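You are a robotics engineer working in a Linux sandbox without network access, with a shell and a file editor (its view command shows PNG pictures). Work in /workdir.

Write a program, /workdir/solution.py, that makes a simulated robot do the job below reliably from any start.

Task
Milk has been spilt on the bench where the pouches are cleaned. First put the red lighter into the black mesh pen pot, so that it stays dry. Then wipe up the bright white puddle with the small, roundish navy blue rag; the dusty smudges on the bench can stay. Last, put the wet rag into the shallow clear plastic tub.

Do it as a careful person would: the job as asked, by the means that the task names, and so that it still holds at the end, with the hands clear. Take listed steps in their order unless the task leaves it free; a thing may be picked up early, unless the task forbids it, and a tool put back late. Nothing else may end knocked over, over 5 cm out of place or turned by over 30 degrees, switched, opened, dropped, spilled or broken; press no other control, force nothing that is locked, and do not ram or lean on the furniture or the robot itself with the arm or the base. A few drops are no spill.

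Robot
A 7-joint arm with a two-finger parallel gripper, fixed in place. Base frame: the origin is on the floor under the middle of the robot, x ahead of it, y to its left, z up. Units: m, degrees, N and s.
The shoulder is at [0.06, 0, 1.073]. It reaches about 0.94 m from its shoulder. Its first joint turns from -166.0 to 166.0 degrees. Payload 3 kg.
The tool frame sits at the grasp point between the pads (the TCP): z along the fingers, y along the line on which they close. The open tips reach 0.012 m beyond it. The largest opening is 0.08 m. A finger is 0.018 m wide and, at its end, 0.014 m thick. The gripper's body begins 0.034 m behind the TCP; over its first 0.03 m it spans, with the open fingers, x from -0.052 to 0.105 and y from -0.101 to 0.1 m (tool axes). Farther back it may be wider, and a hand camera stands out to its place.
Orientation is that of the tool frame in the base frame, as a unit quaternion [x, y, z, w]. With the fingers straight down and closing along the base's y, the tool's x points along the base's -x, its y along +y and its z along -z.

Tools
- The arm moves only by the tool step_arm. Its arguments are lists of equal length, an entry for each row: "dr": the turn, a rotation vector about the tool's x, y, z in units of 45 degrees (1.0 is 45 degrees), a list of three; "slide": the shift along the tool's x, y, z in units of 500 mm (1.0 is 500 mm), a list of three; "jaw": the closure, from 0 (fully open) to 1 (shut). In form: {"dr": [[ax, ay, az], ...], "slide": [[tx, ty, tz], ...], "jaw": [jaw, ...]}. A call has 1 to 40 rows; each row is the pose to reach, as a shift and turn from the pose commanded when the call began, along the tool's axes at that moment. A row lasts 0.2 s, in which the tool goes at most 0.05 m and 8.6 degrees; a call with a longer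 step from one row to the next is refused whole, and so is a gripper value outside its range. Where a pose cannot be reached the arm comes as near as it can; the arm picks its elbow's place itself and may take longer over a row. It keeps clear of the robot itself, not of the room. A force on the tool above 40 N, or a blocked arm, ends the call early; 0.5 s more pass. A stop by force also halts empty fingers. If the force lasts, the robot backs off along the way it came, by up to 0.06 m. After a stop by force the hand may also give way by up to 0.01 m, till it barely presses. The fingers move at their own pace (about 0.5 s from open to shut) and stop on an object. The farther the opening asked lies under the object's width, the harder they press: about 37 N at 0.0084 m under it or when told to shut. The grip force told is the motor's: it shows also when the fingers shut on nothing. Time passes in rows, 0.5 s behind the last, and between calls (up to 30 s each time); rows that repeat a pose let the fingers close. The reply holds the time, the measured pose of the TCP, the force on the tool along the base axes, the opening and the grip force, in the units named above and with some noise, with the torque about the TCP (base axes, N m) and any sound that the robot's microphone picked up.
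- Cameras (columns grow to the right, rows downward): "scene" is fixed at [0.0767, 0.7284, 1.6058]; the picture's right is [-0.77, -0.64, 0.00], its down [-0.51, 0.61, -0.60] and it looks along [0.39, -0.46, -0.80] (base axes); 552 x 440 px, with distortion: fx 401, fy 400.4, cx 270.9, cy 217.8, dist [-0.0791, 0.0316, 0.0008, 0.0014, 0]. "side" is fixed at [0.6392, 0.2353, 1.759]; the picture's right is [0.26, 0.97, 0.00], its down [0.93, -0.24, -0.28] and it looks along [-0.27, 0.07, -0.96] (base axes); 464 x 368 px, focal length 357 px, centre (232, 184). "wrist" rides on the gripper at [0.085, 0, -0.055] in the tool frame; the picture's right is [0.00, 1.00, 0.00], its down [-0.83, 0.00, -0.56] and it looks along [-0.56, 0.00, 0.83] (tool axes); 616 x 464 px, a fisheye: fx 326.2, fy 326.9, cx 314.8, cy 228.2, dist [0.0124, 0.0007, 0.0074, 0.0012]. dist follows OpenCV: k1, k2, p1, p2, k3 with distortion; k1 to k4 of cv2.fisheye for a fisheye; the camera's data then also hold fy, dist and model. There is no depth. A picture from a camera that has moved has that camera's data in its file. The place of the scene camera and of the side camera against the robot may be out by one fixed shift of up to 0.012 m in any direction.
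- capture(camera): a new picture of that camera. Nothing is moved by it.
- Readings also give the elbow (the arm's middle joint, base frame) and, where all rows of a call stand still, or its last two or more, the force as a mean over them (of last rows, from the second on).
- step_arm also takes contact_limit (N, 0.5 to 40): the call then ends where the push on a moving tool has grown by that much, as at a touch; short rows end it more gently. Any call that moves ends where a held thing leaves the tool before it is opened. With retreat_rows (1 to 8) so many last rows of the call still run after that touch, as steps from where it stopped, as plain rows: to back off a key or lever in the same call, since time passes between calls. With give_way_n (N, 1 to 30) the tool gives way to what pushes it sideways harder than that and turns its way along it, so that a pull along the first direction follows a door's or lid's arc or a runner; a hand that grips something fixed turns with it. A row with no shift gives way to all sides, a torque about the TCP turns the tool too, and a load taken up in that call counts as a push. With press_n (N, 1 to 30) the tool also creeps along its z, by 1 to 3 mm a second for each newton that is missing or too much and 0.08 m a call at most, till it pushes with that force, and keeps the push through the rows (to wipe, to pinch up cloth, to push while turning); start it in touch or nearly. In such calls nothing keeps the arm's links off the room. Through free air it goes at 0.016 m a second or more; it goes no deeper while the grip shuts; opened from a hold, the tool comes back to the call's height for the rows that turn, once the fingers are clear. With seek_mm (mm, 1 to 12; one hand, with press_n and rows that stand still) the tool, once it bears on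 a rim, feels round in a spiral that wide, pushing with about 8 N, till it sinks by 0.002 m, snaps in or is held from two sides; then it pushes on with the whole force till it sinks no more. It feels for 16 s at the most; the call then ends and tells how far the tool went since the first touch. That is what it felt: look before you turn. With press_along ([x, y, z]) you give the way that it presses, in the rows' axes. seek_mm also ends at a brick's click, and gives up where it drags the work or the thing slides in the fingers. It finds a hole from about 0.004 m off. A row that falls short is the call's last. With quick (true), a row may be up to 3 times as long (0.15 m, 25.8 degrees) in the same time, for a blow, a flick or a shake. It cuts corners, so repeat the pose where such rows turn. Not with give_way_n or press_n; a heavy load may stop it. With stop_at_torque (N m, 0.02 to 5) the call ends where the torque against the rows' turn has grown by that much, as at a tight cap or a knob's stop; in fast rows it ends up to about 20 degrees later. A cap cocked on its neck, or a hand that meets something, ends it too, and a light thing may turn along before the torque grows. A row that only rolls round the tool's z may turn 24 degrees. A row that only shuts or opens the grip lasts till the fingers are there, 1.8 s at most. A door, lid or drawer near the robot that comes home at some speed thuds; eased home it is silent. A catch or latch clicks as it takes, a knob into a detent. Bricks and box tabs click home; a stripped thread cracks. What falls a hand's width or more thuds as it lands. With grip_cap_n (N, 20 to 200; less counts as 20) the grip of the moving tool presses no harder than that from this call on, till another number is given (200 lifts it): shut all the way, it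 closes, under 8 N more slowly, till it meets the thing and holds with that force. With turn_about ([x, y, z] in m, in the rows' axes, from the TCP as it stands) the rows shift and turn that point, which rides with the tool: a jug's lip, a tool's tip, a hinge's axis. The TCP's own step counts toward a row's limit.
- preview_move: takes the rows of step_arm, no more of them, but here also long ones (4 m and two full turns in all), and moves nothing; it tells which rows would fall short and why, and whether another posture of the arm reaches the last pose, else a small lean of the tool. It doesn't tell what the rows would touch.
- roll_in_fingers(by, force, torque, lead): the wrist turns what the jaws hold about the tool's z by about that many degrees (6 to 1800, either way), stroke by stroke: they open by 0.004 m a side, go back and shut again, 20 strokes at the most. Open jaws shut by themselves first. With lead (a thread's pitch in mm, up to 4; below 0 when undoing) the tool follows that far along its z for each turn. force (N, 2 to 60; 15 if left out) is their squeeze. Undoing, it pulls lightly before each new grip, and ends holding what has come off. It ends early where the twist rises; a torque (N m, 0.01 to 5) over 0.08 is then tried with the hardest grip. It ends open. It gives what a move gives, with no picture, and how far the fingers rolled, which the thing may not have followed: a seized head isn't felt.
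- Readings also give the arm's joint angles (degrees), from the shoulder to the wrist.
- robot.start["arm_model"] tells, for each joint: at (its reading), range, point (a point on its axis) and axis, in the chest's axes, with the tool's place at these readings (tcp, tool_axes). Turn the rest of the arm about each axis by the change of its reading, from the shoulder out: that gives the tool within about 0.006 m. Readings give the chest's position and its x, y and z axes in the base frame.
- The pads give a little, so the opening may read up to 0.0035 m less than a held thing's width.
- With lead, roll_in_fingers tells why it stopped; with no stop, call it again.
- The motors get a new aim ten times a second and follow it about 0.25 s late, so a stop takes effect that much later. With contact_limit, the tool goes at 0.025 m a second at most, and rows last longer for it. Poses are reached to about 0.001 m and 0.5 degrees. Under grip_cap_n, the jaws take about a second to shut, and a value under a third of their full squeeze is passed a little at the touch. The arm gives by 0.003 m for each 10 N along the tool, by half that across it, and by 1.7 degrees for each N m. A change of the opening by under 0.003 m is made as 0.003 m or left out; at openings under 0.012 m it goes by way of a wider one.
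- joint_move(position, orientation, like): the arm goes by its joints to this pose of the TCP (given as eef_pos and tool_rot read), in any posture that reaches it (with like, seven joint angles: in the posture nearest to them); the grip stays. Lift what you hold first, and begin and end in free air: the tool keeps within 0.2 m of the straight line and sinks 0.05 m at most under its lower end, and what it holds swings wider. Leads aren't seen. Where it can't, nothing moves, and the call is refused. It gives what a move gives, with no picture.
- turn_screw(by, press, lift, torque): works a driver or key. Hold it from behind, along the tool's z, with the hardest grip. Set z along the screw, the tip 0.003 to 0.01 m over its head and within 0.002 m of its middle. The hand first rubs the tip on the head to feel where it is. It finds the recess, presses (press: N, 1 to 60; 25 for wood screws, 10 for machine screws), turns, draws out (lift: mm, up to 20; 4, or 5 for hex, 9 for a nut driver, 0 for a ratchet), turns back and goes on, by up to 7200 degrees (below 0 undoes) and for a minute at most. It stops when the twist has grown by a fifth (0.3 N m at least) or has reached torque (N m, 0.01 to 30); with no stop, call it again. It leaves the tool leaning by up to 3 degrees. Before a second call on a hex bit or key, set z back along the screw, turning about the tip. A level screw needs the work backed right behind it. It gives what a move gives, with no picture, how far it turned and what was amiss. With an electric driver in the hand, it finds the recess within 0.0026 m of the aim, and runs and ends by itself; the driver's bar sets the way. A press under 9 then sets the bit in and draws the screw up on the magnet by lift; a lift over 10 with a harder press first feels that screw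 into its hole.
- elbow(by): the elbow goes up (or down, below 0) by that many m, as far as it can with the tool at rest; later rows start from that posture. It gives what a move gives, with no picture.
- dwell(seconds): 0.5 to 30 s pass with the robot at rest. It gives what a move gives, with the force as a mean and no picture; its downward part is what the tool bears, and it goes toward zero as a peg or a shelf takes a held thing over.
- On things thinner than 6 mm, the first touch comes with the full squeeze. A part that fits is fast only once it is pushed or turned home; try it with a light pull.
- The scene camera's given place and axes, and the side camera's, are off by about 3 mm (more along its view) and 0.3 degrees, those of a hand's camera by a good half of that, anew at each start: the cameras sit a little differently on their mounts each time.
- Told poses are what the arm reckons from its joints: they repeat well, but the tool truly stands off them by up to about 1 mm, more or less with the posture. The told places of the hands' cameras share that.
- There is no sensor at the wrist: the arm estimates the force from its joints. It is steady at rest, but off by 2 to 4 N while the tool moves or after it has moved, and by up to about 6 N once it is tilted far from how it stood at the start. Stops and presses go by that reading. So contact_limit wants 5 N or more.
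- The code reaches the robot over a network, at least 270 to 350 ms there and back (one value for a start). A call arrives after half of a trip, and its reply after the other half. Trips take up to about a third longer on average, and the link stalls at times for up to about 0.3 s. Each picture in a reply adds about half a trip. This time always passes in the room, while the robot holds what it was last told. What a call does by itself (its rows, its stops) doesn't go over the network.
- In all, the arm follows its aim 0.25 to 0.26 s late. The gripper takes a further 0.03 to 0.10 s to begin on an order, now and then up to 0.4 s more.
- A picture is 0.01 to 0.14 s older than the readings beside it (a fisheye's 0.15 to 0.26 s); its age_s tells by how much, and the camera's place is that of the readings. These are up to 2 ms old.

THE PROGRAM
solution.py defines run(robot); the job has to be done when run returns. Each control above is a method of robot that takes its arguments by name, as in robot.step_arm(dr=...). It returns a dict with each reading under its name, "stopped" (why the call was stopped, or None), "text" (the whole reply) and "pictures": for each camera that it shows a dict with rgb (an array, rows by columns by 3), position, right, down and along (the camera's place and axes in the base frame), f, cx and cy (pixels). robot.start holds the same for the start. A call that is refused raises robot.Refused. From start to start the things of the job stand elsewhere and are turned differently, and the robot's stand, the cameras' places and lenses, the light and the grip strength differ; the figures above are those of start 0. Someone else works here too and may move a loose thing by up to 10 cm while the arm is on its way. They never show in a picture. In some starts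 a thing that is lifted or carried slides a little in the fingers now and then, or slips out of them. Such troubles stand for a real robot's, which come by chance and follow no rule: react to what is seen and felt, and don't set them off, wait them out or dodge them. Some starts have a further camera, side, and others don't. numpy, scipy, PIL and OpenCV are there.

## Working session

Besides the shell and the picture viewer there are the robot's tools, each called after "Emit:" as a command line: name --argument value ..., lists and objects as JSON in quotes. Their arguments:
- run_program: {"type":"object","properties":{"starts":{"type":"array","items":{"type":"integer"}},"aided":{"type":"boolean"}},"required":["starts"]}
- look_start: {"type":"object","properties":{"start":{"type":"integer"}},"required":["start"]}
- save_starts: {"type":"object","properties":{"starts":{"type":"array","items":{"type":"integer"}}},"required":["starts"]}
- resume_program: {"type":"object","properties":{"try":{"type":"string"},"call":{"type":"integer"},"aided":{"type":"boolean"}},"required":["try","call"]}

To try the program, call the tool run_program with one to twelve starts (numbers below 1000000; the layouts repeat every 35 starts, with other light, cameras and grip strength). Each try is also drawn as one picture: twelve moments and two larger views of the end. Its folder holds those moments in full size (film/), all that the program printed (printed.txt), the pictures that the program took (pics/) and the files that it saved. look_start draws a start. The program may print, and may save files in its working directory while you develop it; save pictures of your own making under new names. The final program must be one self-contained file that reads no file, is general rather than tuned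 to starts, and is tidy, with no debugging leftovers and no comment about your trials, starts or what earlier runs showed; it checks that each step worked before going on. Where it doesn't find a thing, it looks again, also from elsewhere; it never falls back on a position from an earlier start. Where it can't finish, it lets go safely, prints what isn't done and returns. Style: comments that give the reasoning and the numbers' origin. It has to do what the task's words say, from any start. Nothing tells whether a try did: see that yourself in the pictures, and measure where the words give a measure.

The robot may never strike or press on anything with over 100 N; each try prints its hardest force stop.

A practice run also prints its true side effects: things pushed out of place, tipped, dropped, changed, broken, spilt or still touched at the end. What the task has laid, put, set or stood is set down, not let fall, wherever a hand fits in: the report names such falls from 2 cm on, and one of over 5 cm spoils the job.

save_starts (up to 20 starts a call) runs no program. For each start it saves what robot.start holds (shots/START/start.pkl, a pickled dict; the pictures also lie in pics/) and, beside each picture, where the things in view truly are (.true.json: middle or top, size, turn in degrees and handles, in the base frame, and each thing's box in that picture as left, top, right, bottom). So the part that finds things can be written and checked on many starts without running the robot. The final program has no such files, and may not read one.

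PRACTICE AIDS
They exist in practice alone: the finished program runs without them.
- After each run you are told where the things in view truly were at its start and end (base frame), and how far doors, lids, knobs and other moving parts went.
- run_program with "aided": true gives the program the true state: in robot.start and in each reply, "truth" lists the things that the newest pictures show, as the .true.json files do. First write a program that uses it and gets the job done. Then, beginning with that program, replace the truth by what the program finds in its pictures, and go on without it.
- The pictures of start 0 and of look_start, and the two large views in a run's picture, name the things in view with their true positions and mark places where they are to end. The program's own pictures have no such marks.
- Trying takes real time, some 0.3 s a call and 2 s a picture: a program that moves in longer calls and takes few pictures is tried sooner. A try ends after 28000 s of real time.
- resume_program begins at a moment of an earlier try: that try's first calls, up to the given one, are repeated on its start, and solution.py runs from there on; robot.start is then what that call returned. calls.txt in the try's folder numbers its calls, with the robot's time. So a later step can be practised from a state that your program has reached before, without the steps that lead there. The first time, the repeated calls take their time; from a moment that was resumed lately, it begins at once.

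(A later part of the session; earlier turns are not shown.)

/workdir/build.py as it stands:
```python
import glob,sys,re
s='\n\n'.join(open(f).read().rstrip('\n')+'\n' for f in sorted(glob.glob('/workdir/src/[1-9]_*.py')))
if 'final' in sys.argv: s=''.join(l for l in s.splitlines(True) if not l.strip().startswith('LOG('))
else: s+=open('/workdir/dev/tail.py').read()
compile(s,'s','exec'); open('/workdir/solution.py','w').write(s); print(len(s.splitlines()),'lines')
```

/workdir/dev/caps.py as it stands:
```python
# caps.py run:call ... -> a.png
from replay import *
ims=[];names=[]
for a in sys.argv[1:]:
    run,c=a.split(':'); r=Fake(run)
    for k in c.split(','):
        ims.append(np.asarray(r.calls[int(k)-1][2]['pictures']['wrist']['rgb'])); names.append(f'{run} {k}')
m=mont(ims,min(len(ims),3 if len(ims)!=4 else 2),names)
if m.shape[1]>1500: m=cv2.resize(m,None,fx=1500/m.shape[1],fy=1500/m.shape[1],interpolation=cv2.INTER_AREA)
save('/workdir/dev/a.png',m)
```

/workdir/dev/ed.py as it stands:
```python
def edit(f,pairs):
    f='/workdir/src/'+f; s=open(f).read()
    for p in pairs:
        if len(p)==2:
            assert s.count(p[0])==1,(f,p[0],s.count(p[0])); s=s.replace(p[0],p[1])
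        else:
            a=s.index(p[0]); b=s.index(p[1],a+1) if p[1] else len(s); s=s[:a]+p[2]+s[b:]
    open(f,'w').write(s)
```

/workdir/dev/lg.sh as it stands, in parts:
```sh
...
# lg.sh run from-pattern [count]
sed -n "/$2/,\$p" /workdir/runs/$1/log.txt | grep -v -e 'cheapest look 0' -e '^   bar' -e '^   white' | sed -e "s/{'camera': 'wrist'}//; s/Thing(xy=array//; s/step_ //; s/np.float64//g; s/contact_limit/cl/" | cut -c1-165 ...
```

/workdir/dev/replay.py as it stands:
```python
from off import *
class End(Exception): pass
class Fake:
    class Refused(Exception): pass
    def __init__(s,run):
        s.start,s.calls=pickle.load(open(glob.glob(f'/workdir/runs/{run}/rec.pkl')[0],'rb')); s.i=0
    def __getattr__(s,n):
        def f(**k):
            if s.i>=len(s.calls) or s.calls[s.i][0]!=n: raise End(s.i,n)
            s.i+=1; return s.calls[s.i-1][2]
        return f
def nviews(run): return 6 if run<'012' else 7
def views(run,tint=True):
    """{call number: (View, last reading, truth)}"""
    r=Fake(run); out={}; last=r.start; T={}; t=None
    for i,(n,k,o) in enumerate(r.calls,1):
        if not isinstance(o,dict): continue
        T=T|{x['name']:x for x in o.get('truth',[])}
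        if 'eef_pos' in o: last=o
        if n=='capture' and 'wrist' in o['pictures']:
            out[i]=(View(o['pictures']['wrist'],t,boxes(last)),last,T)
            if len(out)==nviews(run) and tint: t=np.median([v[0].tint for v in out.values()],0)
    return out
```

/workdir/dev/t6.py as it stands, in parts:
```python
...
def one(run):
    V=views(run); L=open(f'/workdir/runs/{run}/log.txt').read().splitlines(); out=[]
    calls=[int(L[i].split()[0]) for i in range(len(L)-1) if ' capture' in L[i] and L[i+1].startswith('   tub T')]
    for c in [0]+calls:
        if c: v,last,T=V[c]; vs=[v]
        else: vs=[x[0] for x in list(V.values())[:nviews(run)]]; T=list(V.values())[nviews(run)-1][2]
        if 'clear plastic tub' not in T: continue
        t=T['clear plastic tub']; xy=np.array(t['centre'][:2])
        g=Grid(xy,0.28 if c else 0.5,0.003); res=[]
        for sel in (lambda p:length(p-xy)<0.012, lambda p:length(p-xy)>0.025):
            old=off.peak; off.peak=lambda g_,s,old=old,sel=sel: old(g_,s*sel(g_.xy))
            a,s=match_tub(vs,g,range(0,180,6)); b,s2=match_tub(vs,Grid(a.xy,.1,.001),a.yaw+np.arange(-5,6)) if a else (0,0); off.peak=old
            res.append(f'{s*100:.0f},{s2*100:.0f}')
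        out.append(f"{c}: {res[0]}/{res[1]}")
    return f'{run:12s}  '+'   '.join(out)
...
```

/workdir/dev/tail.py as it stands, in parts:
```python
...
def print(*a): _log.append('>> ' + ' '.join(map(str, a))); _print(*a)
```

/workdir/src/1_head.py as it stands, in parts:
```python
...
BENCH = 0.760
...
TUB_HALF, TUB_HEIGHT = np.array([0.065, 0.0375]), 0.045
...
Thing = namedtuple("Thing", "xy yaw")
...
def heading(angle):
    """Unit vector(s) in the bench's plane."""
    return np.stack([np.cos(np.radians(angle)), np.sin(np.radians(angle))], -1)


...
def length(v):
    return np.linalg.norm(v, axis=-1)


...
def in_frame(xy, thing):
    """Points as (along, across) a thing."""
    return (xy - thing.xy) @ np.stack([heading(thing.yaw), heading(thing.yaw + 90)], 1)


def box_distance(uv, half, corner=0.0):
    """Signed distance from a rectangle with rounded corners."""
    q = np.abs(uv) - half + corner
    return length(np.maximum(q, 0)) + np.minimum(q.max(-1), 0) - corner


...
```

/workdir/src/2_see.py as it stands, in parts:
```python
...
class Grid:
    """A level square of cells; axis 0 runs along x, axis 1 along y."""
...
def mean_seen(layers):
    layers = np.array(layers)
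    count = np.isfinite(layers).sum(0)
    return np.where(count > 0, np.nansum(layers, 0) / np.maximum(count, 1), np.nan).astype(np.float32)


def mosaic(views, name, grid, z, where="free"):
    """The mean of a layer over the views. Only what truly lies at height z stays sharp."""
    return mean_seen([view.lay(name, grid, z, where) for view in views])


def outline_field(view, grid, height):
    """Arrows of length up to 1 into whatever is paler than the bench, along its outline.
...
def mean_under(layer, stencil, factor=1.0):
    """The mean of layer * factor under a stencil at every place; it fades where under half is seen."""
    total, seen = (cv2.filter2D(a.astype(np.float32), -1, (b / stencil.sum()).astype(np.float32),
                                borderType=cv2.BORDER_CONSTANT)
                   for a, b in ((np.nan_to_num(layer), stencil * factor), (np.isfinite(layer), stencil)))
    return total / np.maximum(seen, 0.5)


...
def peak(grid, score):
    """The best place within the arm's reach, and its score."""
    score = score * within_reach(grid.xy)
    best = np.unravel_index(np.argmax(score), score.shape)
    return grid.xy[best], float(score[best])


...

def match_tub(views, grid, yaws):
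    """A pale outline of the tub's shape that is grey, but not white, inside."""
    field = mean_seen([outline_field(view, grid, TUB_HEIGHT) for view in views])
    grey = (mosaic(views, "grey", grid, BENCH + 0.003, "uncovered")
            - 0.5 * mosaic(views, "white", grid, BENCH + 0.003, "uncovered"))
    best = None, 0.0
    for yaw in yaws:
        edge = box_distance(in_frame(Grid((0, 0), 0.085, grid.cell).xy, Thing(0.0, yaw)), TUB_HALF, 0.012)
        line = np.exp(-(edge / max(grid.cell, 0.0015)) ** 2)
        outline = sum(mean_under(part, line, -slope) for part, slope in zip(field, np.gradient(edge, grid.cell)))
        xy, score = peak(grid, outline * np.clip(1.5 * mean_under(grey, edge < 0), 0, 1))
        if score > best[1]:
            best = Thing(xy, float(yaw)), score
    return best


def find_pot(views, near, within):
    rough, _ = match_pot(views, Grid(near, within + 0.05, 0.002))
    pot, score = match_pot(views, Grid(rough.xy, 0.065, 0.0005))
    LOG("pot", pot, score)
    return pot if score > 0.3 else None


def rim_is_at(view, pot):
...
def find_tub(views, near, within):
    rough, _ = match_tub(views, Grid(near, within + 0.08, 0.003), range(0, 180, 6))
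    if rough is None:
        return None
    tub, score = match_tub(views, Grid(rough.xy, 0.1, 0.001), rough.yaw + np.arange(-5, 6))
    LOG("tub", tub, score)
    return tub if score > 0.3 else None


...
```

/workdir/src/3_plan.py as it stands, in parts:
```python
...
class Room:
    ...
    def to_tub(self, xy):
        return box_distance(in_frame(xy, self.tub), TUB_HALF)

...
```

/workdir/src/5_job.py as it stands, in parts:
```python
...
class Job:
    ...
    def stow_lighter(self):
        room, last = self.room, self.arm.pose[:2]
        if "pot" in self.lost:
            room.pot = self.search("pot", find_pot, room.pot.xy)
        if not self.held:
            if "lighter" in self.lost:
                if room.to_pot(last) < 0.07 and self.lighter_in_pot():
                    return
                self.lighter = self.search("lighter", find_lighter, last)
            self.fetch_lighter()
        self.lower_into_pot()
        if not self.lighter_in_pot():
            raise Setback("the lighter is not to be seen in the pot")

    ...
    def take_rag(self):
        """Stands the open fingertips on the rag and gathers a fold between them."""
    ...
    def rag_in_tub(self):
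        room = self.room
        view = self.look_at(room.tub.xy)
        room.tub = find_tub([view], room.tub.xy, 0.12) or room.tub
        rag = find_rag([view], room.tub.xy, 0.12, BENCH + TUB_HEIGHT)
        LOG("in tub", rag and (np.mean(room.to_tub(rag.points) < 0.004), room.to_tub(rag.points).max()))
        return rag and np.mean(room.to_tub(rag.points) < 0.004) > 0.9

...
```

```bash
cd /workdir/dev; sed -i 's/length(p-xy)>0.025/length(p-xy)>0.06/; s/res.append(f.{s\*100:.0f},{s2\*100:.0f}.)/res.append(f"{s*100:.0f},{s2*100:.0f}")/; s|out.append(f"{c}: {res\[0\]}/{res\[1\]}")|out.append(f"{c}: {res[0]}/{res[1]}"+(f" @{np.round((a.xy-xy)*100)}{np.round((a.xy-rag)*100)}" if s>.3 else ""))|; s|^    for c in \[0\]+calls:|    rag=np.array(list(V.values())[5][2]["navy wiping rag"]["centre"][:2])\n    for c in [0]+calls:|' t6.py;  time python t6.py 012_start{12,14,4,6,8,9} 014
```

```text
012_start12   0: 63,56/33,34 @[-3. -5.][  7. -41.]   45: 48,71/30,51 @[-3. -5.][  7. -41.]   54: 40,46/32,31 @[-20. -10.][-10. -46.]
012_start14   0: 66,72/34,33 @[ 6. -1.][ 14. -20.]   75: 66,86/19,27   85: 60,79/27,60
012_start4    0: 57,53/20,13   58: 53,73/25,31   67: 51,81/30,32
012_start6    0: 68,75/20,21   52: 55,85/25,33   61: 44,70/33,33 @[-20. -11.][-13. -39.]
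012_start8    0: 62,63/27,27   53: 32,43/7,8   62: 36,38/17,36
012_start9    0: 66,67/21,39   58: 81,83/23,38   68: 57,81/20,22
014_start10   0: 65,68/36,33 @[6. 2.][ 14. -18.]   55: 52,75/28,44   64: 58,79/25,35
014_start11   0: 57,52/17,14   69: 57,66/22,31   78: 56,59/28,28
014_start13   0: 54,57/21,30   73: 52,81/25,34   82: 48,60/14,22
014_start15   0: 65,71/16,17   45: 53,73/20,24   54: 55,56/31,34 @[-21. -12.][ -7. -42.]
014_start16   0: 49,57/14,17   58: 31,39/40,48 @[4. 5.][ 18. -16.]   60: 49,54/40,42 @[5. 5.][ 18. -16.]   62: 37,44/40,48 @[5. 5.][ 19. -16.]   71: 56,63/16,20
014_start17   0: 66,73/24,39   46: 71,88/32,31 @[ 5. -4.][ 13. -22.]   55: 62,86/17,27
014_start18   0: 59,63/19,19   45: 66,80/28,25   54: 62,81/15,19
014_start19   0: 39,49/13,17   45: 34,43/30,37 @[ 5. -4.][ 15. -15.]   47: 35,49/25,41   49: 37,47/29,35   58: 36,65/9,9
014_start2    0: 69,69/19,21   69: 15,29/33,22 @[-28.  15.][-15. -16.]   71: 62,72/29,33   73: 21,37/31,29 @[-25.  18.][-12. -13.]   82: 56,78/30,30
014_start3    0: 64,73/24,27   70: 43,82/30,34 @[-19. -13.][ -7. -45.]   79: 31,39/33,31 @[-22. -10.][-10. -43.]
014_start5    0: 71,72/21,23   63: 53,78/22,15   72: 77,78/23,27
014_start7    0: 55,54/25,24   46: 68,77/31,31 @[-19. -14.][ -6. -52.]   55: 31,36/33,35 @[-23.  -4.][-10. -41.]
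real	1m41.906s
user	3m13.944s
sys	0m2.700s
```

```bash
cd /workdir/dev; cp ../src/2_see.py /tmp/2_see_old.py; cat > /tmp/e.py <<'EOF'
from ed import edit
edit('2_see.py',[('def match_tub(','def find_pot(','''def match_tub(views, grid, yaws):
    """A pale outline of the tub's shape that is grey, but not white, inside.

    The clearest of its four sides is left out, since any straight edge can supply one.
    """
    field = mean_seen([outline_field(view, grid, TUB_HEIGHT) for view in views])
    grey = (mosaic(views, "grey", grid, BENCH + 0.003, "uncovered")
            - 0.5 * mosaic(views, "white", grid, BENCH + 0.003, "uncovered"))
    grey[mosaic(views, "vivid", grid, BENCH + 0.003) > 0.9] = -0.5
    best = None, 0.0
    for yaw in yaws:
        edge = box_distance(in_frame(Grid((0, 0), 0.085, grid.cell).xy, Thing(0.0, yaw)), TUB_HALF, 0.012)
        line = np.exp(-(edge / max(grid.cell, 0.0015)) ** 2)
        inward = -np.array(np.gradient(edge, grid.cell))
        sides = [mean_under(np.tensordot(way, field, 1), line * (np.tensordot(way, inward, 1) > 0.7))
                 for way in heading(yaw + np.arange(0, 360, 90))]
        xy, score = peak(grid, np.sort(sides, 0)[:3].mean(0) * np.clip(1.5 * mean_under(grey, edge < 0), 0, 1))
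        if score > best[1]:
            best = Thing(xy, float(yaw)), score
    return best


''')])
EOF
PYTHONPATH=. python /tmp/e.py; sed -i 's/if s>.3 else/if s>.22 else/' t6.py; time python t6.py 012_start{12,14,4,6,8,9} 014
```

```text
012_start12   0: 45,41/14,15   45: 29,46/14,22   54: 24,30/15,13
012_start14   0: 57,64/14,13   75: 33,53/6,8   85: 52,76/9,9
012_start4    0: 52,47/11,10   58: 29,50/8,11   67: 49,78/15,12
012_start6    0: 62,69/13,11   52: 35,65/10,9   61: 34,68/17,15
012_start8    0: 59,61/12,5   53: 14,22/3,5   62: 29,36/7,11
012_start9    0: 56,54/10,9   58: 50,64/10,10   68: 48,78/9,12
014_start10   0: 57,63/14,13   55: 28,43/13,21   64: 53,75/12,15
014_start11   0: 52,46/11,9   69: 29,42/9,8   78: 46,52/13,13
014_start13   0: 48,51/13,12   73: 27,56/7,10   82: 35,56/7,8
014_start15   0: 60,65/9,7   45: 31,55/12,10   54: 42,53/14,15
014_start16   0: 46,54/9,8   58: 22,32/10,10   60: 49,53/12,12   62: 28,39/10,12   71: 41,55/6,9
014_start17   0: 60,66/10,15   46: 55,72/16,12   55: 57,83/7,14
014_start18   0: 56,61/10,10   45: 33,46/8,10   54: 55,78/7,6
014_start19   0: 32,39/8,9   45: 23,30/8,6   47: 20,30/11,16   49: 25,33/8,12   58: 11,37/4,5
014_start2    0: 62,63/12,10   69: 6,6/17,9   71: 54,64/16,16   73: 7,7/16,14   82: 47,73/13,11
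014_start3    0: 61,69/13,12   70: 25,60/18,16   79: 18,36/15,15
014_start5    0: 66,69/8,8   63: 27,29/9,8   72: 65,73/10,13
014_start7    0: 49,50/12,5   46: 46,58/18,17   55: 20,27/15,15
real	2m41.470s
user	5m10.162s
sys	0m3.407s
```

```bash
cd /workdir; sed -i 's/return tub if score > 0.3 else None/return tub if score > 0.2 else None/' src/2_see.py; for r in 2 3 5 7 13 15 11 16 17 18 19 10; do echo == $r; grep -e 'foot grip' -e '^   other' -e '^   milk' -e '^   hold' -e '^   rim' -e 'in tub' -e 'red in' runs/014_start$r/log.txt | sed -e "s/{'camera': 'wrist'}//; s/Thing(xy=array//; s/step_ //; s/np.float64//g; s/array//g" | sed -E 's/([0-9]\.[0-9]{3})[0-9]+/\1/g; s/ +/ /g' | cut -c1-170 | tr '\n' ';'; echo; done; grep -B1 '^   milk' runs/014_start{5,13}/log.txt | grep capture
```

```text
== 2
 foot grip [ 0.390 0.561 0.776 -433.610 20. 0. ] inf; other Grip(pose=([ 0.381, 0.592, 0.773, 106.389, 0. , 0. ]), opening=(0.04), hold=([ 0. , 0. , 0.773, 180. , 0. , 0. ]), cost=(0.153)); foot grip [ 0.382 0.559 0.776 -455.194 20. 0. ] inf; other Grip(pose=([ 0.385, 0.591, 0.773, 84.805, 0. , 0. ]), opening=(0.04), hold=([ 0. , 0. , 0.773, 180. , 0. , 0. ]), cost=(0.0)); foot grip [ 0.352 0.565 0.776 176.423 38. 0. ] 0.0; rim [ 0.006 -0.001] 0.572; hold [ 0.036 -0.001 0.778 0. 40.64 0. ] 0.967; red in pot 748; milk 0 0.062; in tub ((1.0), (-0.007));
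== 3
 foot grip [ 0.498 0.540 0.776 34.992 20. 0. ] 3.005; foot grip [ 0.543 0.546 0.776 -325.784 20. 0. ] inf; other Grip(pose=([ 0.517, 0.528 , 0.775, 54.215, 10. , 0. ]), opening=(0.052), hold=([ 0. , 0. , 0.775, 0. , 10. , 0. ]), cost=(1.748)); foot grip [ 0.480 0.527 0.776 105.422 38. 0. ] 0.334; rim [0.001 0. ] 0.669; hold [ 0.032 0.001 0.776 0. 42.44 0. ] 0.736; red in pot 760; milk 0 0.049; in tub ((1.0), (-0.004));
== 5
 foot grip [ 0.280 0.672 0.776 -197.878 20. 0. ] inf; other Nudge(start=([ 0.284, 0.694, 0.776, 62.121, -21. , 0. ]), end=([ 0.277, 0.672, 0.776, 62.121, -21. , 0. ]), cost=(4.322)); foot grip [ 0.277 0.649 0.776 179.045 38. 0. ] 3.234; rim [0.001 0. ] 0.674; hold [ 0.032 0.000 0.777 0. 40.808 0. ] 0.962; red in pot 734; milk 792 0.063; milk 0 0.065; in tub ((1.0), (-0.008));
== 7
 foot grip [ 0.537 0.559 0.776 -15.642 26. 0. ] 3.411; rim [-0.008 0.001] 0.881; hold [ 0.034 -0.000 0.769 0. 30.377 0. ] 0.904; red in pot 867; milk 0 0.022; in tub ((0.953), (0.013));
== 13
 foot grip [ 0.303 0.608 0.776 41.633 23. 0. ] 2.800; foot grip [ 0.268 0.682 0.776 70.201 20. 0. ] 17.533; other Grip(pose=([ 0.257, 0.652, 0.773, 70.201 , 0. , 0. ]), opening=(0.04), hold=([0. , 0. , 0.773, 0. , 0. , 0. ]), cost=(10.224)); foot grip [ 0.309 0.593 0.776 108.434 38. 0. ] 0.225; rim [0.002 0. ] 0.637; hold [ 0.031 0.001 0.780 0. 35.710 0. ] 0.917; red in pot 659; milk 413 0.057; milk 0 0.052; in tub ((1.0), (-0.007));
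== 15
 foot grip [ 0.454 0.606 0.776 231.709 38. 0. ] 0.993; rim [0.001 0.001] 0.652; hold [ 0.028 -0.000 0.778 0. 32.518 0. ] 0.948; red in pot 760; milk 0 0.017; in tub ((1.0), (-0.008));
== 11
 foot grip [ 0.480 0.613 0.776 -353.157 20. 0. ] inf; other Nudge(start=([ 0.409, 0.628, 0.776, 76.842, -21. , 0. ]), end=([ 0.414, 0.591, 0.776, 76.842, -21. , 0. ]), cost=(1.065)); foot grip [ 0.484 0.607 0.776 -324.833 20. 0. ] inf; other Grip(pose=([ 0.458, 0.588, 0.775, 45.166, -10. , 0. ]), opening=(0.04), hold=([ 0. , 0. , 0.775, 0. , -10. , 0. ]), cost=(0.756)); foot grip [ 0.269 0.525 0.776 52.125 38. 0. ] 0.0; rim [-0.001 -0.001] 0.684; hold [ 0.030 -0.000 0.778 0. 35.321 0. ] 0.895; red in pot 779; milk 0 0.023; in tub ((1.0), (-0.001));
== 16
 foot grip [ 0.414 0.679 0.776 -307.303 20. 0. ] inf; other Grip(pose=([ 0.395 , 0.653, 0.776, 52.696, -20. , 0. ]), opening=(0.04), hold=([ 0. , 0. , 0.776, 0. , -20. , 0. ]), cost=(1.019)); foot grip [ 0.364 0.577 0.776 157.520 38. 0. ] 0.0; rim [0.001 0. ] 0.642; hold [ 0.03 -0.000 0.776 0. 34.635 0. ] 0.961; red in pot 744; milk 0 0.037; in tub ((1.0), (-0.004));
== 17
 foot grip [ 0.357 0.493 0.776 188.972 26. 0. ] 2.0; rim [-0.001 0. ] 0.554; hold [ 0.031 0.000 0.778 0. 28.462 0. ] 0.932; red in pot 668; milk 0 0.017; in tub ((1.0), (-0.006));
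== 18
 foot grip [ 0.363 0.538 0.776 136.975 38. 0. ] 0.0; rim [ 0. -0.003] 0.518; hold [ 0.031 -0.000 0.776 0. 38.652 0. ] 0.845; red in pot 749; milk 0 0.035; in tub ((1.0), (-0.005));
== 19
 foot grip [ 0.279 0.596 0.776 175.100 38. 0. ] 0.0; rim [ 0.001 -0.002] 0.686; hold [ 0.036 -0.002 0.774 0. 44.489 0. ] 0.921; red in pot 818; milk 0 0.037; in tub ((1.0), (-0.005));
== 10
 foot grip [ 0.385 0.543 0.776 48.814 38. 0. ] 0.485; foot grip [ 0.387 0.542 0.776 48.990 38. 0. ] 0.483; rim [-0.001 0. ] 0.660; hold [ 0.038 0.000 0.773 0. 48.593 0. ] 0.681; red in pot 811; milk 0 0.026; in tub ((1.0), (-0.007));
runs/014_start5/log.txt-54 capture {'camera': 'wrist'}
runs/014_start5/log.txt-61 capture {'camera': 'wrist'}
runs/014_start13/log.txt-63 capture {'camera': 'wrist'}
runs/014_start13/log.txt-70 capture {'camera': 'wrist'}
```

```bash
cd /workdir/dev; python caps.py 014_start5:54,61 014_start13:63 014_start7:55 014_start19:58 014_start16:71
```

```text
(no output)
```

View /workdir/dev/a.png

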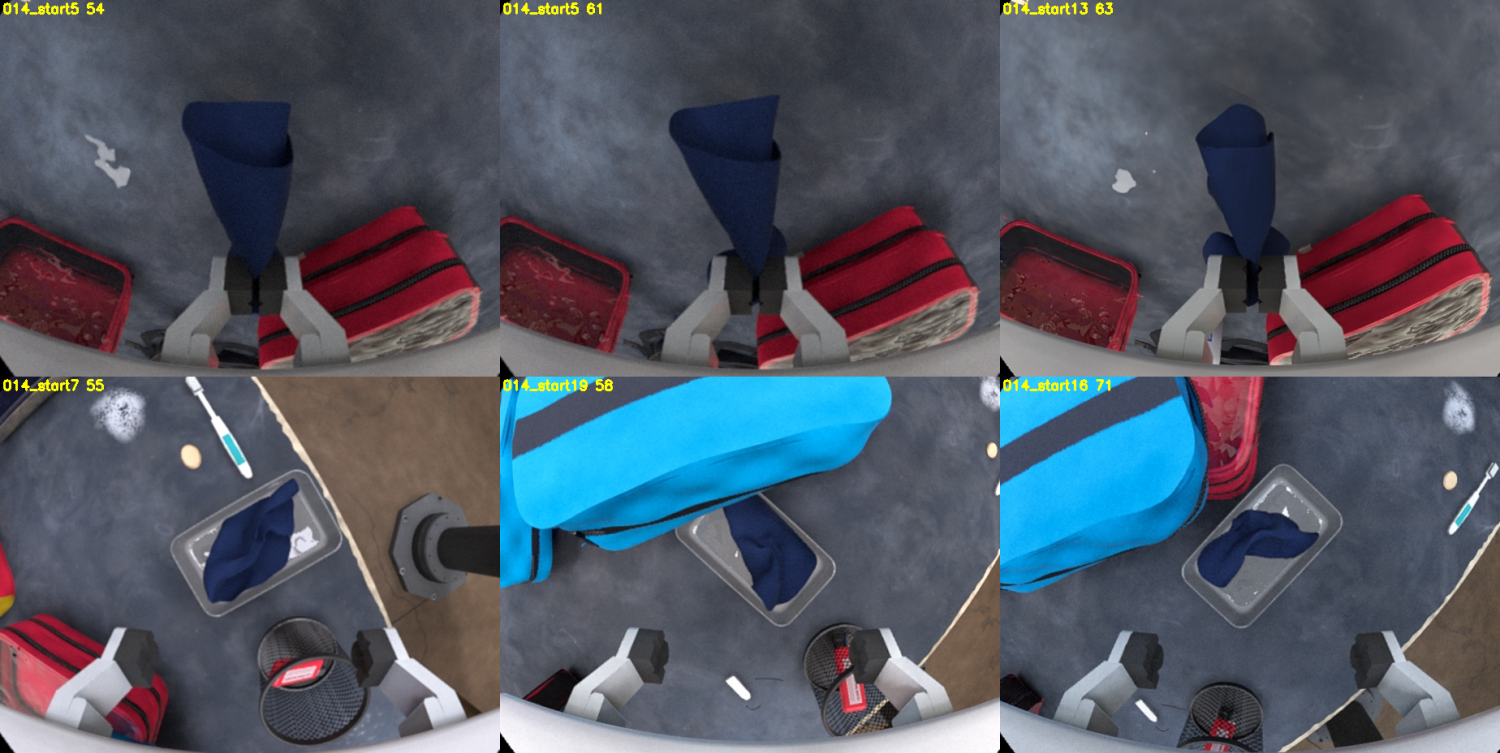

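```bash
cd /workdir/dev; cat > /tmp/e.py <<'EOF'
from ed import edit
edit('5_job.py',[
('''        room.tub = find_tub([view], room.tub.xy, 0.12) or room.tub
''','''        tub = find_tub([view], room.tub.xy, 0.12)
        if tub and length(tub.xy - room.tub.xy) > 0.015:    # the rag in it blurs the fit
            room.tub = tub
'''),
('''        if not self.held:
            self.take_rag()
        if "tub" in self.lost:''','''        if not self.held:
            if room.to_tub(arm.pose[:2]) < 0.07 and self.rag_in_tub():
                return
            self.take_rag()
        if "tub" in self.lost:'''),
])
EOF
PYTHONPATH=. python /tmp/e.py && cd .. && python build.py
```

```text
1449 lines
```

Emit:
run_program --starts '[35,36,37,38,39,40,42,45,46,47,48,52]' --aided true

```text
start 35: the program ran to its end; ended at 199 s after 81 calls; force stops 0; side effects: none; picture: runs/015_start35/film.png
truly, at the start (base frame, m): gas lighter middle [0.365, 0.572, 0.766], turned -165.0 degrees; pen pot middle [0.479, 0.381, 0.809], turned 44.0 degrees; navy wiping rag middle [0.524, 0.543, 0.761], its own corners [[0.46, 0.507, 0.761], [0.503, 0.469, 0.761], [0.603, 0.532, 0.761], [0.523, 0.618, 0.761]], 100% lying open; clear plastic tub middle [0.66, 0.185, 0.782], turned -142.0 degrees; black-lined red pouch middle [0.379, 0.723, 0.828]; tailor's chalk middle [0.464, 0.465, 0.763], turned 35.0 degrees
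truly, at the end (base frame, m): gas lighter middle [0.365, 0.572, 0.766], turned -165.0 degrees; pen pot middle [0.479, 0.381, 0.809], turned 44.0 degrees; navy wiping rag middle [0.524, 0.543, 0.761], its own corners [[0.46, 0.507, 0.761], [0.503, 0.469, 0.761], [0.603, 0.532, 0.761], [0.523, 0.618, 0.761]], 100% lying open; clear plastic tub middle [0.66, 0.185, 0.782], turned -142.0 degrees; black-lined red pouch middle [0.379, 0.723, 0.828]; lighter key middle [0.398, 0.588, 0.766], slid to -0.0 (shut 0.0, open 0.005); spray head middle [0.263, 0.912, 0.912], turned 93.0 degrees; tailor's chalk middle [0.464, 0.465, 0.763], turned 35.0 degrees; spray trigger middle [0.262, 0.934, 0.895], turned to -0.0 degrees (shut 0.0, open 20.0); spray bottle middle [0.264, 0.897, 0.823], turned 93.0 degrees; cord end middle [0.087, 0.778, 0.762], turned 22.0 degrees; grey-lined red pouch middle [0.027, 0.815, 0.847]
truly, parts that move: spray trigger turns from 0 (shut) to 20 (open) degrees: -0 at the start, -0 to -0 on the way, -0 at the end; lighter key slides from 0 (shut) to 5 (open) mm: -0 at the start, -0 to -0 on the way, -0 at the end
did not see the pot; trying again
did not see the pot; trying again
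did not see the pot; trying again
did not see the tub; trying again
did not see the pot; trying again
it found no way there; nothing moved. Not done: finding the things, the lighter into the pot, wiping up the milk, the rag into the tub

start 36: the program ran to its end; ended at 148 s after 58 calls; force stops 0; side effects: none; picture: runs/015_start36/film.png
truly, at the start (base frame, m): gas lighter middle [0.198, 0.526, 0.766], turned -22.0 degrees; pen pot middle [0.376, 0.417, 0.809], turned -162.0 degrees; navy wiping rag middle [0.525, 0.543, 0.761], its own corners [[0.46, 0.506, 0.761], [0.504, 0.468, 0.761], [0.603, 0.532, 0.761], [0.524, 0.618, 0.761]], 100% lying open; clear plastic tub middle [0.633, 0.292, 0.782], turned -91.0 degrees; tailor's chalk middle [0.464, 0.465, 0.763], turned 35.0 degrees
truly, at the end (base frame, m): gas lighter middle [0.37, 0.424, 0.802], turned 111.0 degrees; pen pot middle [0.376, 0.417, 0.809], turned -162.0 degrees; navy wiping rag middle [0.637, 0.288, 0.776], its own corners [[0.661, 0.23, 0.794], [0.644, 0.258, 0.765], [0.648, 0.353, 0.79], [0.629, 0.301, 0.765]], 46% lying open; clear plastic tub middle [0.633, 0.292, 0.782], turned -91.0 degrees; deep teal pouch middle [0.718, 0.481, 0.87]; slim red pouch middle [0.813, 0.399, 0.818]; tailor's chalk middle [0.464, 0.465, 0.763], turned 35.0 degrees; slim red pouch middle [0.813, 0.399, 0.779]; lighter key middle [0.382, 0.41, 0.771], slid to -0.0 (shut 0.0, open 0.005); shallow teal pouch middle [0.755, 0.555, 0.82]; wooden toggle middle [0.742, 0.106, 0.762], turned -45.0 degrees; small toothbrush for seams middle [0.728, 0.064, 0.764], turned -45.0 degrees; slim red pouch middle [0.745, 0.584, 0.778]
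truly, parts that move: lighter key slides from 0 (shut) to 5 (open) mm: -0 at the start, -0 to -0 on the way, -0 at the end; spray trigger turns from 0 (shut) to 20 (open) degrees: -0 at the start, -0 to -0 on the way, -0 at the end
done

start 37: the program ran to its end; ended at 183 s after 75 calls; force stops 0; side effects: none; picture: runs/015_start37/film.png
truly, at the start (base frame, m): gas lighter middle [0.383, 0.593, 0.766], turned -74.0 degrees; pen pot middle [0.482, 0.453, 0.809], turned 149.0 degrees; navy wiping rag middle [0.595, 0.614, 0.761], its own corners [[0.531, 0.577, 0.761], [0.574, 0.539, 0.761], [0.673, 0.602, 0.761], [0.594, 0.689, 0.761]], 100% lying open; clear plastic tub middle [0.725, 0.306, 0.782], turned -70.0 degrees
truly, at the end (base frame, m): gas lighter middle [0.476, 0.465, 0.804], turned 146.0 degrees; pen pot middle [0.482, 0.453, 0.809], turned 149.0 degrees; navy wiping rag middle [0.718, 0.303, 0.775], its own corners [[0.729, 0.243, 0.788], [0.756, 0.254, 0.779], [0.738, 0.337, 0.765], [0.705, 0.343, 0.765]], 42% lying open; clear plastic tub middle [0.725, 0.306, 0.782], turned -70.0 degrees; deep teal pouch middle [0.789, 0.552, 0.87]; slim red pouch middle [0.884, 0.47, 0.818]; slim red pouch middle [0.884, 0.47, 0.779]; wooden toggle middle [0.813, 0.177, 0.762], turned -45.0 degrees; small toothbrush for seams middle [0.798, 0.135, 0.764], turned -45.0 degrees; tailor's chalk middle [0.535, 0.535, 0.763], turned 35.0 degrees; shallow teal pouch middle [0.826, 0.626, 0.82]; slim red pouch middle [0.816, 0.655, 0.778]
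truly, parts that move: lighter key slides from 0 (shut) to 5 (open) mm: -0 at the start, -0 to -0 on the way, -0 at the end; spray trigger turns from 0 (shut) to 20 (open) degrees: -0 at the start, -0 to -0 on the way, -0 at the end
the lighter is not where it was; trying again
done

start 38: the program ran to its end; ended at 159 s after 62 calls; force stops 0; side effects: none; picture: runs/015_start38/film.png
truly, at the start (base frame, m): gas lighter middle [0.472, 0.525, 0.766], turned 35.0 degrees; pen pot middle [0.596, 0.398, 0.809], turned -150.0 degrees; navy wiping rag middle [0.631, 0.578, 0.761], its own corners [[0.566, 0.542, 0.761], [0.61, 0.504, 0.761], [0.709, 0.567, 0.761], [0.63, 0.654, 0.761]], 100% lying open; clear plastic tub middle [0.747, 0.25, 0.782], turned 111.0 degrees
truly, at the end (base frame, m): gas lighter middle [0.595, 0.406, 0.802], turned 97.0 degrees; pen pot middle [0.598, 0.398, 0.809], turned -150.0 degrees; navy wiping rag middle [0.745, 0.238, 0.775], its own corners [[0.76, 0.189, 0.797], [0.792, 0.204, 0.774], [0.755, 0.297, 0.765], [0.74, 0.25, 0.765]], 45% lying open; clear plastic tub middle [0.747, 0.25, 0.782], turned 111.0 degrees; deep teal pouch middle [0.824, 0.517, 0.87]; wooden toggle middle [0.849, 0.141, 0.762], turned -45.0 degrees; slim red pouch middle [0.919, 0.435, 0.818]; small toothbrush for seams middle [0.834, 0.1, 0.764], turned -45.0 degrees; slim red pouch middle [0.919, 0.435, 0.779]; tailor's chalk middle [0.571, 0.5, 0.763], turned 35.0 degrees; shallow teal pouch middle [0.861, 0.591, 0.82]; slim red pouch middle [0.851, 0.62, 0.778]
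truly, parts that move: lighter key slides from 0 (shut) to 5 (open) mm: -0 at the start, -0 to -0 on the way, -0 at the end; spray trigger turns from 0 (shut) to 20 (open) degrees: -0 at the start, -0 to -0 on the way, -0 at the end
some milk is left; trying again
done

start 39: the program ran to its end; ended at 184 s after 74 calls; force stops 0; side effects: none; picture: runs/015_start39/film.png
truly, at the start (base frame, m): gas lighter middle [0.432, 0.654, 0.766], turned 79.0 degrees; pen pot middle [0.524, 0.469, 0.809], turned 136.0 degrees; navy wiping rag middle [0.56, 0.649, 0.761], its own corners [[0.496, 0.612, 0.761], [0.539, 0.574, 0.761], [0.638, 0.638, 0.761], [0.559, 0.724, 0.761]], 100% lying open; clear plastic tub middle [0.68, 0.338, 0.782], turned -110.0 degrees
truly, at the end (base frame, m): gas lighter middle [0.518, 0.48, 0.804], turned 133.0 degrees; pen pot middle [0.524, 0.469, 0.809], turned 136.0 degrees; navy wiping rag middle [0.682, 0.339, 0.775], its own corners [[0.631, 0.301, 0.77], [0.658, 0.281, 0.778], [0.693, 0.356, 0.765], [0.681, 0.393, 0.767]], 47% lying open; clear plastic tub middle [0.68, 0.338, 0.782], turned -110.0 degrees; deep teal pouch middle [0.753, 0.587, 0.87]; slim red pouch middle [0.848, 0.505, 0.818]; wooden toggle middle [0.778, 0.212, 0.762], turned -45.0 degrees; slim red pouch middle [0.848, 0.505, 0.779]; small toothbrush for seams middle [0.763, 0.17, 0.764], turned -45.0 degrees; tailor's chalk middle [0.5, 0.571, 0.763], turned 35.0 degrees; shallow teal pouch middle [0.791, 0.661, 0.82]; slim red pouch middle [0.78, 0.69, 0.778]
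truly, parts that move: lighter key slides from 0 (shut) to 5 (open) mm: -0 at the start, -0 to -0 on the way, -0 at the end; spray trigger turns from 0 (shut) to 20 (open) degrees: -0 at the start, -0 to -0 on the way, -0 at the end
the lighter is not where it was; trying again
done

start 40: the program ran to its end; ended at 177 s after 68 calls; force stops 0; side effects: none; picture: runs/015_start40/film.png
truly, at the start (base frame, m): gas lighter middle [0.312, 0.661, 0.766], turned 162.0 degrees; pen pot middle [0.397, 0.402, 0.809], turned 46.0 degrees; navy wiping rag middle [0.489, 0.578, 0.761], its own corners [[0.425, 0.542, 0.761], [0.468, 0.504, 0.761], [0.567, 0.567, 0.761], [0.488, 0.654, 0.761]], 100% lying open; clear plastic tub middle [0.607, 0.276, 0.782], turned 101.0 degrees
truly, at the end (base frame, m): gas lighter middle [0.397, 0.402, 0.794], turned -177.0 degrees; pen pot middle [0.397, 0.402, 0.809], turned 46.0 degrees; navy wiping rag middle [0.605, 0.267, 0.774], its own corners [[0.593, 0.211, 0.797], [0.642, 0.223, 0.774], [0.613, 0.32, 0.765], [0.59, 0.309, 0.765]], 45% lying open; clear plastic tub middle [0.607, 0.276, 0.782], turned 101.0 degrees; deep teal pouch middle [0.683, 0.517, 0.87]; slim red pouch middle [0.777, 0.435, 0.818]; slim red pouch middle [0.777, 0.435, 0.779]; wooden toggle middle [0.707, 0.142, 0.762], turned -45.0 degrees; small toothbrush for seams middle [0.692, 0.1, 0.764], turned -45.0 degrees; tailor's chalk middle [0.429, 0.5, 0.763], turned 35.0 degrees; shallow teal pouch middle [0.72, 0.591, 0.82]; slim red pouch middle [0.709, 0.62, 0.778]
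truly, parts that move: lighter key slides from 0 (shut) to 5 (open) mm: -0 at the start, -0 to -0 on the way, -0 at the end; spray trigger turns from 0 (shut) to 20 (open) degrees: -0 at the start, -0 to -0 on the way, -0 at the end
the tub is not where it was; trying again
done

start 42: the program ran to its end; ended at 149 s after 56 calls; force stops 0; side effects: none; picture: runs/015_start42/film.png
truly, at the start (base frame, m): gas lighter middle [0.505, 0.568, 0.766], turned -16.0 degrees; pen pot middle [0.689, 0.305, 0.809], turned 138.0 degrees; navy wiping rag middle [0.63, 0.579, 0.761], its own corners [[0.566, 0.542, 0.761], [0.61, 0.504, 0.761], [0.709, 0.567, 0.761], [0.629, 0.654, 0.761]], 100% lying open; clear plastic tub middle [0.761, 0.207, 0.782], turned 46.0 degrees
truly, at the end (base frame, m): gas lighter middle [0.672, 0.301, 0.805], turned 175.0 degrees; pen pot middle [0.689, 0.304, 0.809], turned 138.0 degrees; navy wiping rag middle [0.759, 0.206, 0.775], its own corners [[0.732, 0.153, 0.797], [0.748, 0.161, 0.765], [0.769, 0.257, 0.765], [0.741, 0.231, 0.788]], 42% lying open; clear plastic tub middle [0.761, 0.207, 0.782], turned 46.0 degrees; wooden toggle middle [0.848, 0.142, 0.762], turned -45.0 degrees; small toothbrush for seams middle [0.834, 0.1, 0.764], turned -45.0 degrees; deep teal pouch middle [0.824, 0.517, 0.87]; slim red pouch middle [0.919, 0.435, 0.818]; slim red pouch middle [0.919, 0.435, 0.779]; tailor's chalk middle [0.57, 0.5, 0.763], turned 35.0 degrees; shallow teal pouch middle [0.861, 0.591, 0.82]; tape roll on its spool middle [1.104, 0.077, 0.842], turned 172.0 degrees; slim red pouch middle [0.851, 0.62, 0.778]
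truly, parts that move: lighter key slides from 0 (shut) to 5 (open) mm: -0 at the start, -0 to -0 on the way, -0 at the end; spray trigger turns from 0 (shut) to 20 (open) degrees: -0 at the start, -0 to -0 on the way, -0 at the end
done

start 45: the program ran to its end; ended at 149 s after 60 calls; force stops 0; side effects: none; picture: runs/015_start45/film.png
truly, at the start (base frame, m): gas lighter middle [0.363, 0.517, 0.766], turned 49.0 degrees; pen pot middle [0.537, 0.399, 0.809], turned -162.0 degrees; navy wiping rag middle [0.631, 0.578, 0.761], its own corners [[0.566, 0.542, 0.761], [0.61, 0.504, 0.761], [0.709, 0.567, 0.761], [0.63, 0.654, 0.761]], 100% lying open; clear plastic tub middle [0.714, 0.376, 0.782], turned 18.0 degrees; lighter key middle [0.344, 0.486, 0.766], slid to -0.0 (shut 0.0, open 0.005); tailor's chalk middle [0.571, 0.5, 0.763], turned 35.0 degrees
truly, at the end (base frame, m): gas lighter middle [0.543, 0.387, 0.804], turned -100.0 degrees; pen pot middle [0.537, 0.399, 0.809], turned -162.0 degrees; navy wiping rag middle [0.719, 0.385, 0.776], its own corners [[0.65, 0.378, 0.779], [0.672, 0.342, 0.766], [0.781, 0.366, 0.769], [0.758, 0.409, 0.767]], 51% lying open; clear plastic tub middle [0.714, 0.376, 0.782], turned 18.0 degrees; deep teal pouch middle [0.824, 0.517, 0.87]; slim red pouch middle [0.919, 0.435, 0.818]; slim red pouch middle [0.919, 0.435, 0.779]; wooden toggle middle [0.849, 0.141, 0.762], turned -45.0 degrees; tailor's chalk middle [0.571, 0.5, 0.763], turned 35.0 degrees; shallow teal pouch middle [0.861, 0.591, 0.82]; small toothbrush for seams middle [0.834, 0.1, 0.764], turned -45.0 degrees; slim red pouch middle [0.851, 0.62, 0.778]
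truly, parts that move: lighter key slides from 0 (shut) to 5 (open) mm: -0 at the start, -0 to -0 on the way, -0 at the end; spray trigger turns from 0 (shut) to 20 (open) degrees: -0 at the start, -0 to -0 on the way, -0 at the end
the tub is not where it was; trying again
done

start 46: the program ran to its end; ended at 197 s after 79 calls; force stops 0; side effects: none; picture: runs/015_start46/film.png
truly, at the start (base frame, m): gas lighter middle [0.449, 0.609, 0.766], turned 7.0 degrees; pen pot middle [0.454, 0.451, 0.809], turned -122.0 degrees; navy wiping rag middle [0.595, 0.543, 0.761], its own corners [[0.531, 0.506, 0.761], [0.574, 0.468, 0.761], [0.673, 0.532, 0.761], [0.594, 0.618, 0.761]], 100% lying open; clear plastic tub middle [0.615, 0.315, 0.782], turned 5.0 degrees
truly, at the end (base frame, m): gas lighter middle [0.452, 0.455, 0.799], turned 105.0 degrees; pen pot middle [0.454, 0.451, 0.809], turned -122.0 degrees; navy wiping rag middle [0.619, 0.31, 0.774], its own corners [[0.556, 0.294, 0.784], [0.575, 0.302, 0.765], [0.679, 0.288, 0.781], [0.649, 0.32, 0.765]], 52% lying open; clear plastic tub middle [0.615, 0.315, 0.782], turned 5.0 degrees; deep teal pouch middle [0.789, 0.481, 0.87]; slim red pouch middle [0.884, 0.399, 0.818]; tailor's chalk middle [0.535, 0.465, 0.763], turned 35.0 degrees; lighter key middle [0.464, 0.436, 0.771], slid to -0.0 (shut 0.0, open 0.005); slim red pouch middle [0.884, 0.399, 0.779]; wooden toggle middle [0.813, 0.106, 0.762], turned -45.0 degrees; small toothbrush for seams middle [0.798, 0.064, 0.764], turned -45.0 degrees; shallow teal pouch middle [0.826, 0.555, 0.82]; slim red pouch middle [0.816, 0.584, 0.778]
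truly, parts that move: lighter key slides from 0 (shut) to 5 (open) mm: -0 at the start, -0 to -0 on the way, -0 at the end; spray trigger turns from 0 (shut) to 20 (open) degrees: -0 at the start, -0 to -0 on the way, -0 at the end
done

start 47: the program ran to its end; ended at 145 s after 55 calls; force stops 0; side effects: none; picture: runs/015_start47/film.png
truly, at the start (base frame, m): gas lighter middle [0.407, 0.595, 0.766], turned -180.0 degrees; pen pot middle [0.55, 0.447, 0.809], turned 112.0 degrees; navy wiping rag middle [0.595, 0.614, 0.761], its own corners [[0.531, 0.577, 0.761], [0.574, 0.539, 0.761], [0.673, 0.602, 0.761], [0.594, 0.689, 0.761]], 100% lying open; clear plastic tub middle [0.697, 0.254, 0.782], turned 59.0 degrees
truly, at the end (base frame, m): gas lighter middle [0.538, 0.45, 0.803], turned 170.0 degrees; pen pot middle [0.55, 0.447, 0.809], turned 112.0 degrees; navy wiping rag middle [0.7, 0.253, 0.775], its own corners [[0.662, 0.205, 0.769], [0.688, 0.198, 0.774], [0.754, 0.285, 0.774], [0.696, 0.274, 0.765]], 44% lying open; clear plastic tub middle [0.697, 0.254, 0.782], turned 59.0 degrees; wooden toggle middle [0.813, 0.177, 0.762], turned -45.0 degrees; deep teal pouch middle [0.789, 0.552, 0.87]; small toothbrush for seams middle [0.798, 0.135, 0.764], turned -45.0 degrees; slim red pouch middle [0.884, 0.47, 0.818]; slim red pouch middle [0.884, 0.47, 0.779]; tailor's chalk middle [0.535, 0.535, 0.763], turned 35.0 degrees; shallow teal pouch middle [0.826, 0.626, 0.82]; slim red pouch middle [0.816, 0.655, 0.778]
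truly, parts that move: lighter key slides from 0 (shut) to 5 (open) mm: -0 at the start, -0 to -0 on the way, -0 at the end; spray trigger turns from 0 (shut) to 20 (open) degrees: -0 at the start, -0 to -0 on the way, -0 at the end
done

start 48: the program ran to its end; ended at 147 s after 56 calls; force stops 0; side effects: none; picture: runs/015_start48/film.png
truly, at the start (base frame, m): gas lighter middle [0.278, 0.588, 0.766], turned 42.0 degrees; pen pot middle [0.576, 0.377, 0.809], turned 123.0 degrees; navy wiping rag middle [0.525, 0.614, 0.761], its own corners [[0.46, 0.577, 0.761], [0.504, 0.539, 0.761], [0.603, 0.602, 0.761], [0.524, 0.689, 0.761]], 100% lying open; clear plastic tub middle [0.797, 0.24, 0.782], turned -53.0 degrees; lighter key middle [0.255, 0.559, 0.766], slid to -0.0 (shut 0.0, open 0.005)
truly, at the end (base frame, m): gas lighter middle [0.578, 0.377, 0.796], turned 94.0 degrees; pen pot middle [0.578, 0.377, 0.809], turned 123.0 degrees; navy wiping rag middle [0.796, 0.229, 0.776], its own corners [[0.819, 0.179, 0.809], [0.856, 0.217, 0.793], [0.792, 0.274, 0.765], [0.776, 0.26, 0.765]], 49% lying open; clear plastic tub middle [0.797, 0.24, 0.782], turned -53.0 degrees; wooden toggle middle [0.742, 0.177, 0.762], turned -45.0 degrees; slim red pouch middle [0.813, 0.47, 0.818]; small toothbrush for seams middle [0.728, 0.135, 0.764], turned -45.0 degrees; slim red pouch middle [0.813, 0.47, 0.779]; deep teal pouch middle [0.718, 0.552, 0.87]; lighter key middle [0.586, 0.351, 0.771], slid to -0.0 (shut 0.0, open 0.005); tape roll on its spool middle [0.998, 0.112, 0.842], turned 172.0 degrees; tape dispenser middle [1.022, 0.097, 0.805], turned -45.0 degrees; teal plastic cup middle [1.027, 0.06, 0.831],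 turned -45.0 degrees; shallow teal pouch middle [0.755, 0.626, 0.82]; yellow-lined red pouch middle [1.104, 0.414, 0.772]; slim red pouch middle [0.745, 0.655, 0.778]
truly, parts that move: lighter key slides from 0 (shut) to 5 (open) mm: -0 at the start, -0 to -0 on the way, -0 at the end; spray trigger turns from 0 (shut) to 20 (open) degrees: -0 at the start, -0 to -0 on the way, -0 at the end
done

start 52: the program ran to its end; ended at 157 s after 56 calls; force stops 0; side effects: none; picture: runs/015_start52/film.png
truly, at the start (base frame, m): gas lighter middle [0.39, 0.496, 0.766], turned -172.0 degrees; pen pot middle [0.461, 0.332, 0.809], turned -129.0 degrees; navy wiping rag middle [0.56, 0.508, 0.761], its own corners [[0.496, 0.471, 0.761], [0.539, 0.433, 0.761], [0.638, 0.496, 0.761], [0.559, 0.583, 0.761]], 100% lying open; clear plastic tub middle [0.646, 0.322, 0.782], turned -44.0 degrees; tailor's chalk middle [0.5, 0.429, 0.763], turned 35.0 degrees
truly, at the end (base frame, m): gas lighter middle [0.462, 0.332, 0.795], turned -144.0 degrees; pen pot middle [0.462, 0.332, 0.809], turned -130.0 degrees; navy wiping rag middle [0.651, 0.319, 0.777], its own corners [[0.596, 0.322, 0.798], [0.606, 0.316, 0.774], [0.713, 0.304, 0.774], [0.691, 0.325, 0.765]], 30% lying open; clear plastic tub middle [0.646, 0.322, 0.782], turned -44.0 degrees; deep teal pouch middle [0.753, 0.446, 0.87]; slim red pouch middle [0.848, 0.364, 0.818]; lighter key middle [0.481, 0.353, 0.771], slid to -0.0 (shut 0.0, open 0.005); slim red pouch middle [0.848, 0.364, 0.779]; tailor's chalk middle [0.5, 0.429, 0.763], turned 35.0 degrees; shallow teal pouch middle [0.791, 0.52, 0.82]; wooden toggle middle [0.778, 0.071, 0.762], turned -45.0 degrees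; small toothbrush for seams middle [0.763, 0.029, 0.764], turned -45.0 degrees; slim red pouch middle [0.78, 0.549, 0.778]
truly, parts that move: lighter key slides from 0 (shut) to 5 (open) mm: -0 at the start, -0 to -0 on the way, -0 at the end
done
```

```bash
cd /workdir/dev; grep -e '^   pot' -e '^   tub' -e '>>' ../runs/015_start35/log.txt | cut -c1-120 | head; grep capture ../runs/015_start35/log.txt | head -8 | cut -d' ' -f1 | tr '\n' ' '; python caps.py 015_start35:2,4,6,8,10,12; python - <<'EOF'
from replay import *
for r in ['015_start35','015_start36','015_start37']:
    V=views(r); print(r,[np.round(v[0].tint,2).tolist() for v in list(V.values())[:7]])
EOF
```

```text
   pot Thing(xy=array([0.4843, 0.3762]), yaw=0.0) 0.2124127745628357
   tub Thing(xy=array([0.6653, 0.1767]), yaw=38.0) 0.425100713968277
>> did not see the pot; trying again
   pot Thing(xy=array([0.4879, 0.375 ]), yaw=0.0) 0.2536475956439972
   tub Thing(xy=array([0.6639, 0.1755]), yaw=38.0) 0.45697879791259766
   pot Thing(xy=array([0.4879, 0.375 ]), yaw=0.0) 0.21963141858577728
   tub Thing(xy=array([0.6639, 0.1765]), yaw=38.0) 0.3983825743198395
>> did not see the pot; trying again
   pot Thing(xy=array([0.4763, 0.3695]), yaw=0.0) 0.18698430061340332
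   tub Thing(xy=array([0.6643, 0.176 ]), yaw=38.0) 0.3891967236995697
2 4 6 8 10 12 14 16 015_start35 [[-0.1599999964237213, -0.0, 0.17000000178813934], [-0.17000000178813934, -0.0, 0.17000000178813934], [-0.17000000178813934, -0.0, 0.17000000178813934], [-0.1599999964237213, -0.009999999776482582, 0.17000000178813934], [-0.1599999964237213, -0.009999999776482582, 0.17000000178813934], [-0.1599999964237213, -0.0, 0.17000000178813934], [-0.1599999964237213, -0.0, 0.17000000178813934]]
015_start36 [[-0.11999999731779099, -0.019999999552965164, 0.14000000059604645], [-0.11999999731779099, -0.019999999552965164, 0.14000000059604645], [-0.11999999731779099, -0.019999999552965164, 0.14000000059604645], [-0.10999999940395355, -0.019999999552965164, 0.14000000059604645], [-0.11999999731779099, -0.019999999552965164, 0.14000000059604645], [-0.10999999940395355, -0.019999999552965164, 0.12999999523162842], [-0.10999999940395355, -0.019999999552965164, 0.12999999523162842]]
015_start37 [[-0.11999999731779099, -0.019999999552965164, 0.14000000059604645], [-0.11999999731779099, -0.019999999552965164, 0.14000000059604645], [-0.11999999731779099, -0.019999999552965164, 0.14000000059604645], [-0.10999999940395355, -0.019999999552965164, 0.12999999523162842], [-0.10999999940395355, -0.019999999552965164, 0.14000000059604645], [-0.11999999731779099, -0.029999999329447746, 0.15000000596046448], [-0.10999999940395355, -0.029999999329447746, 0.14000000059604645]]
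```

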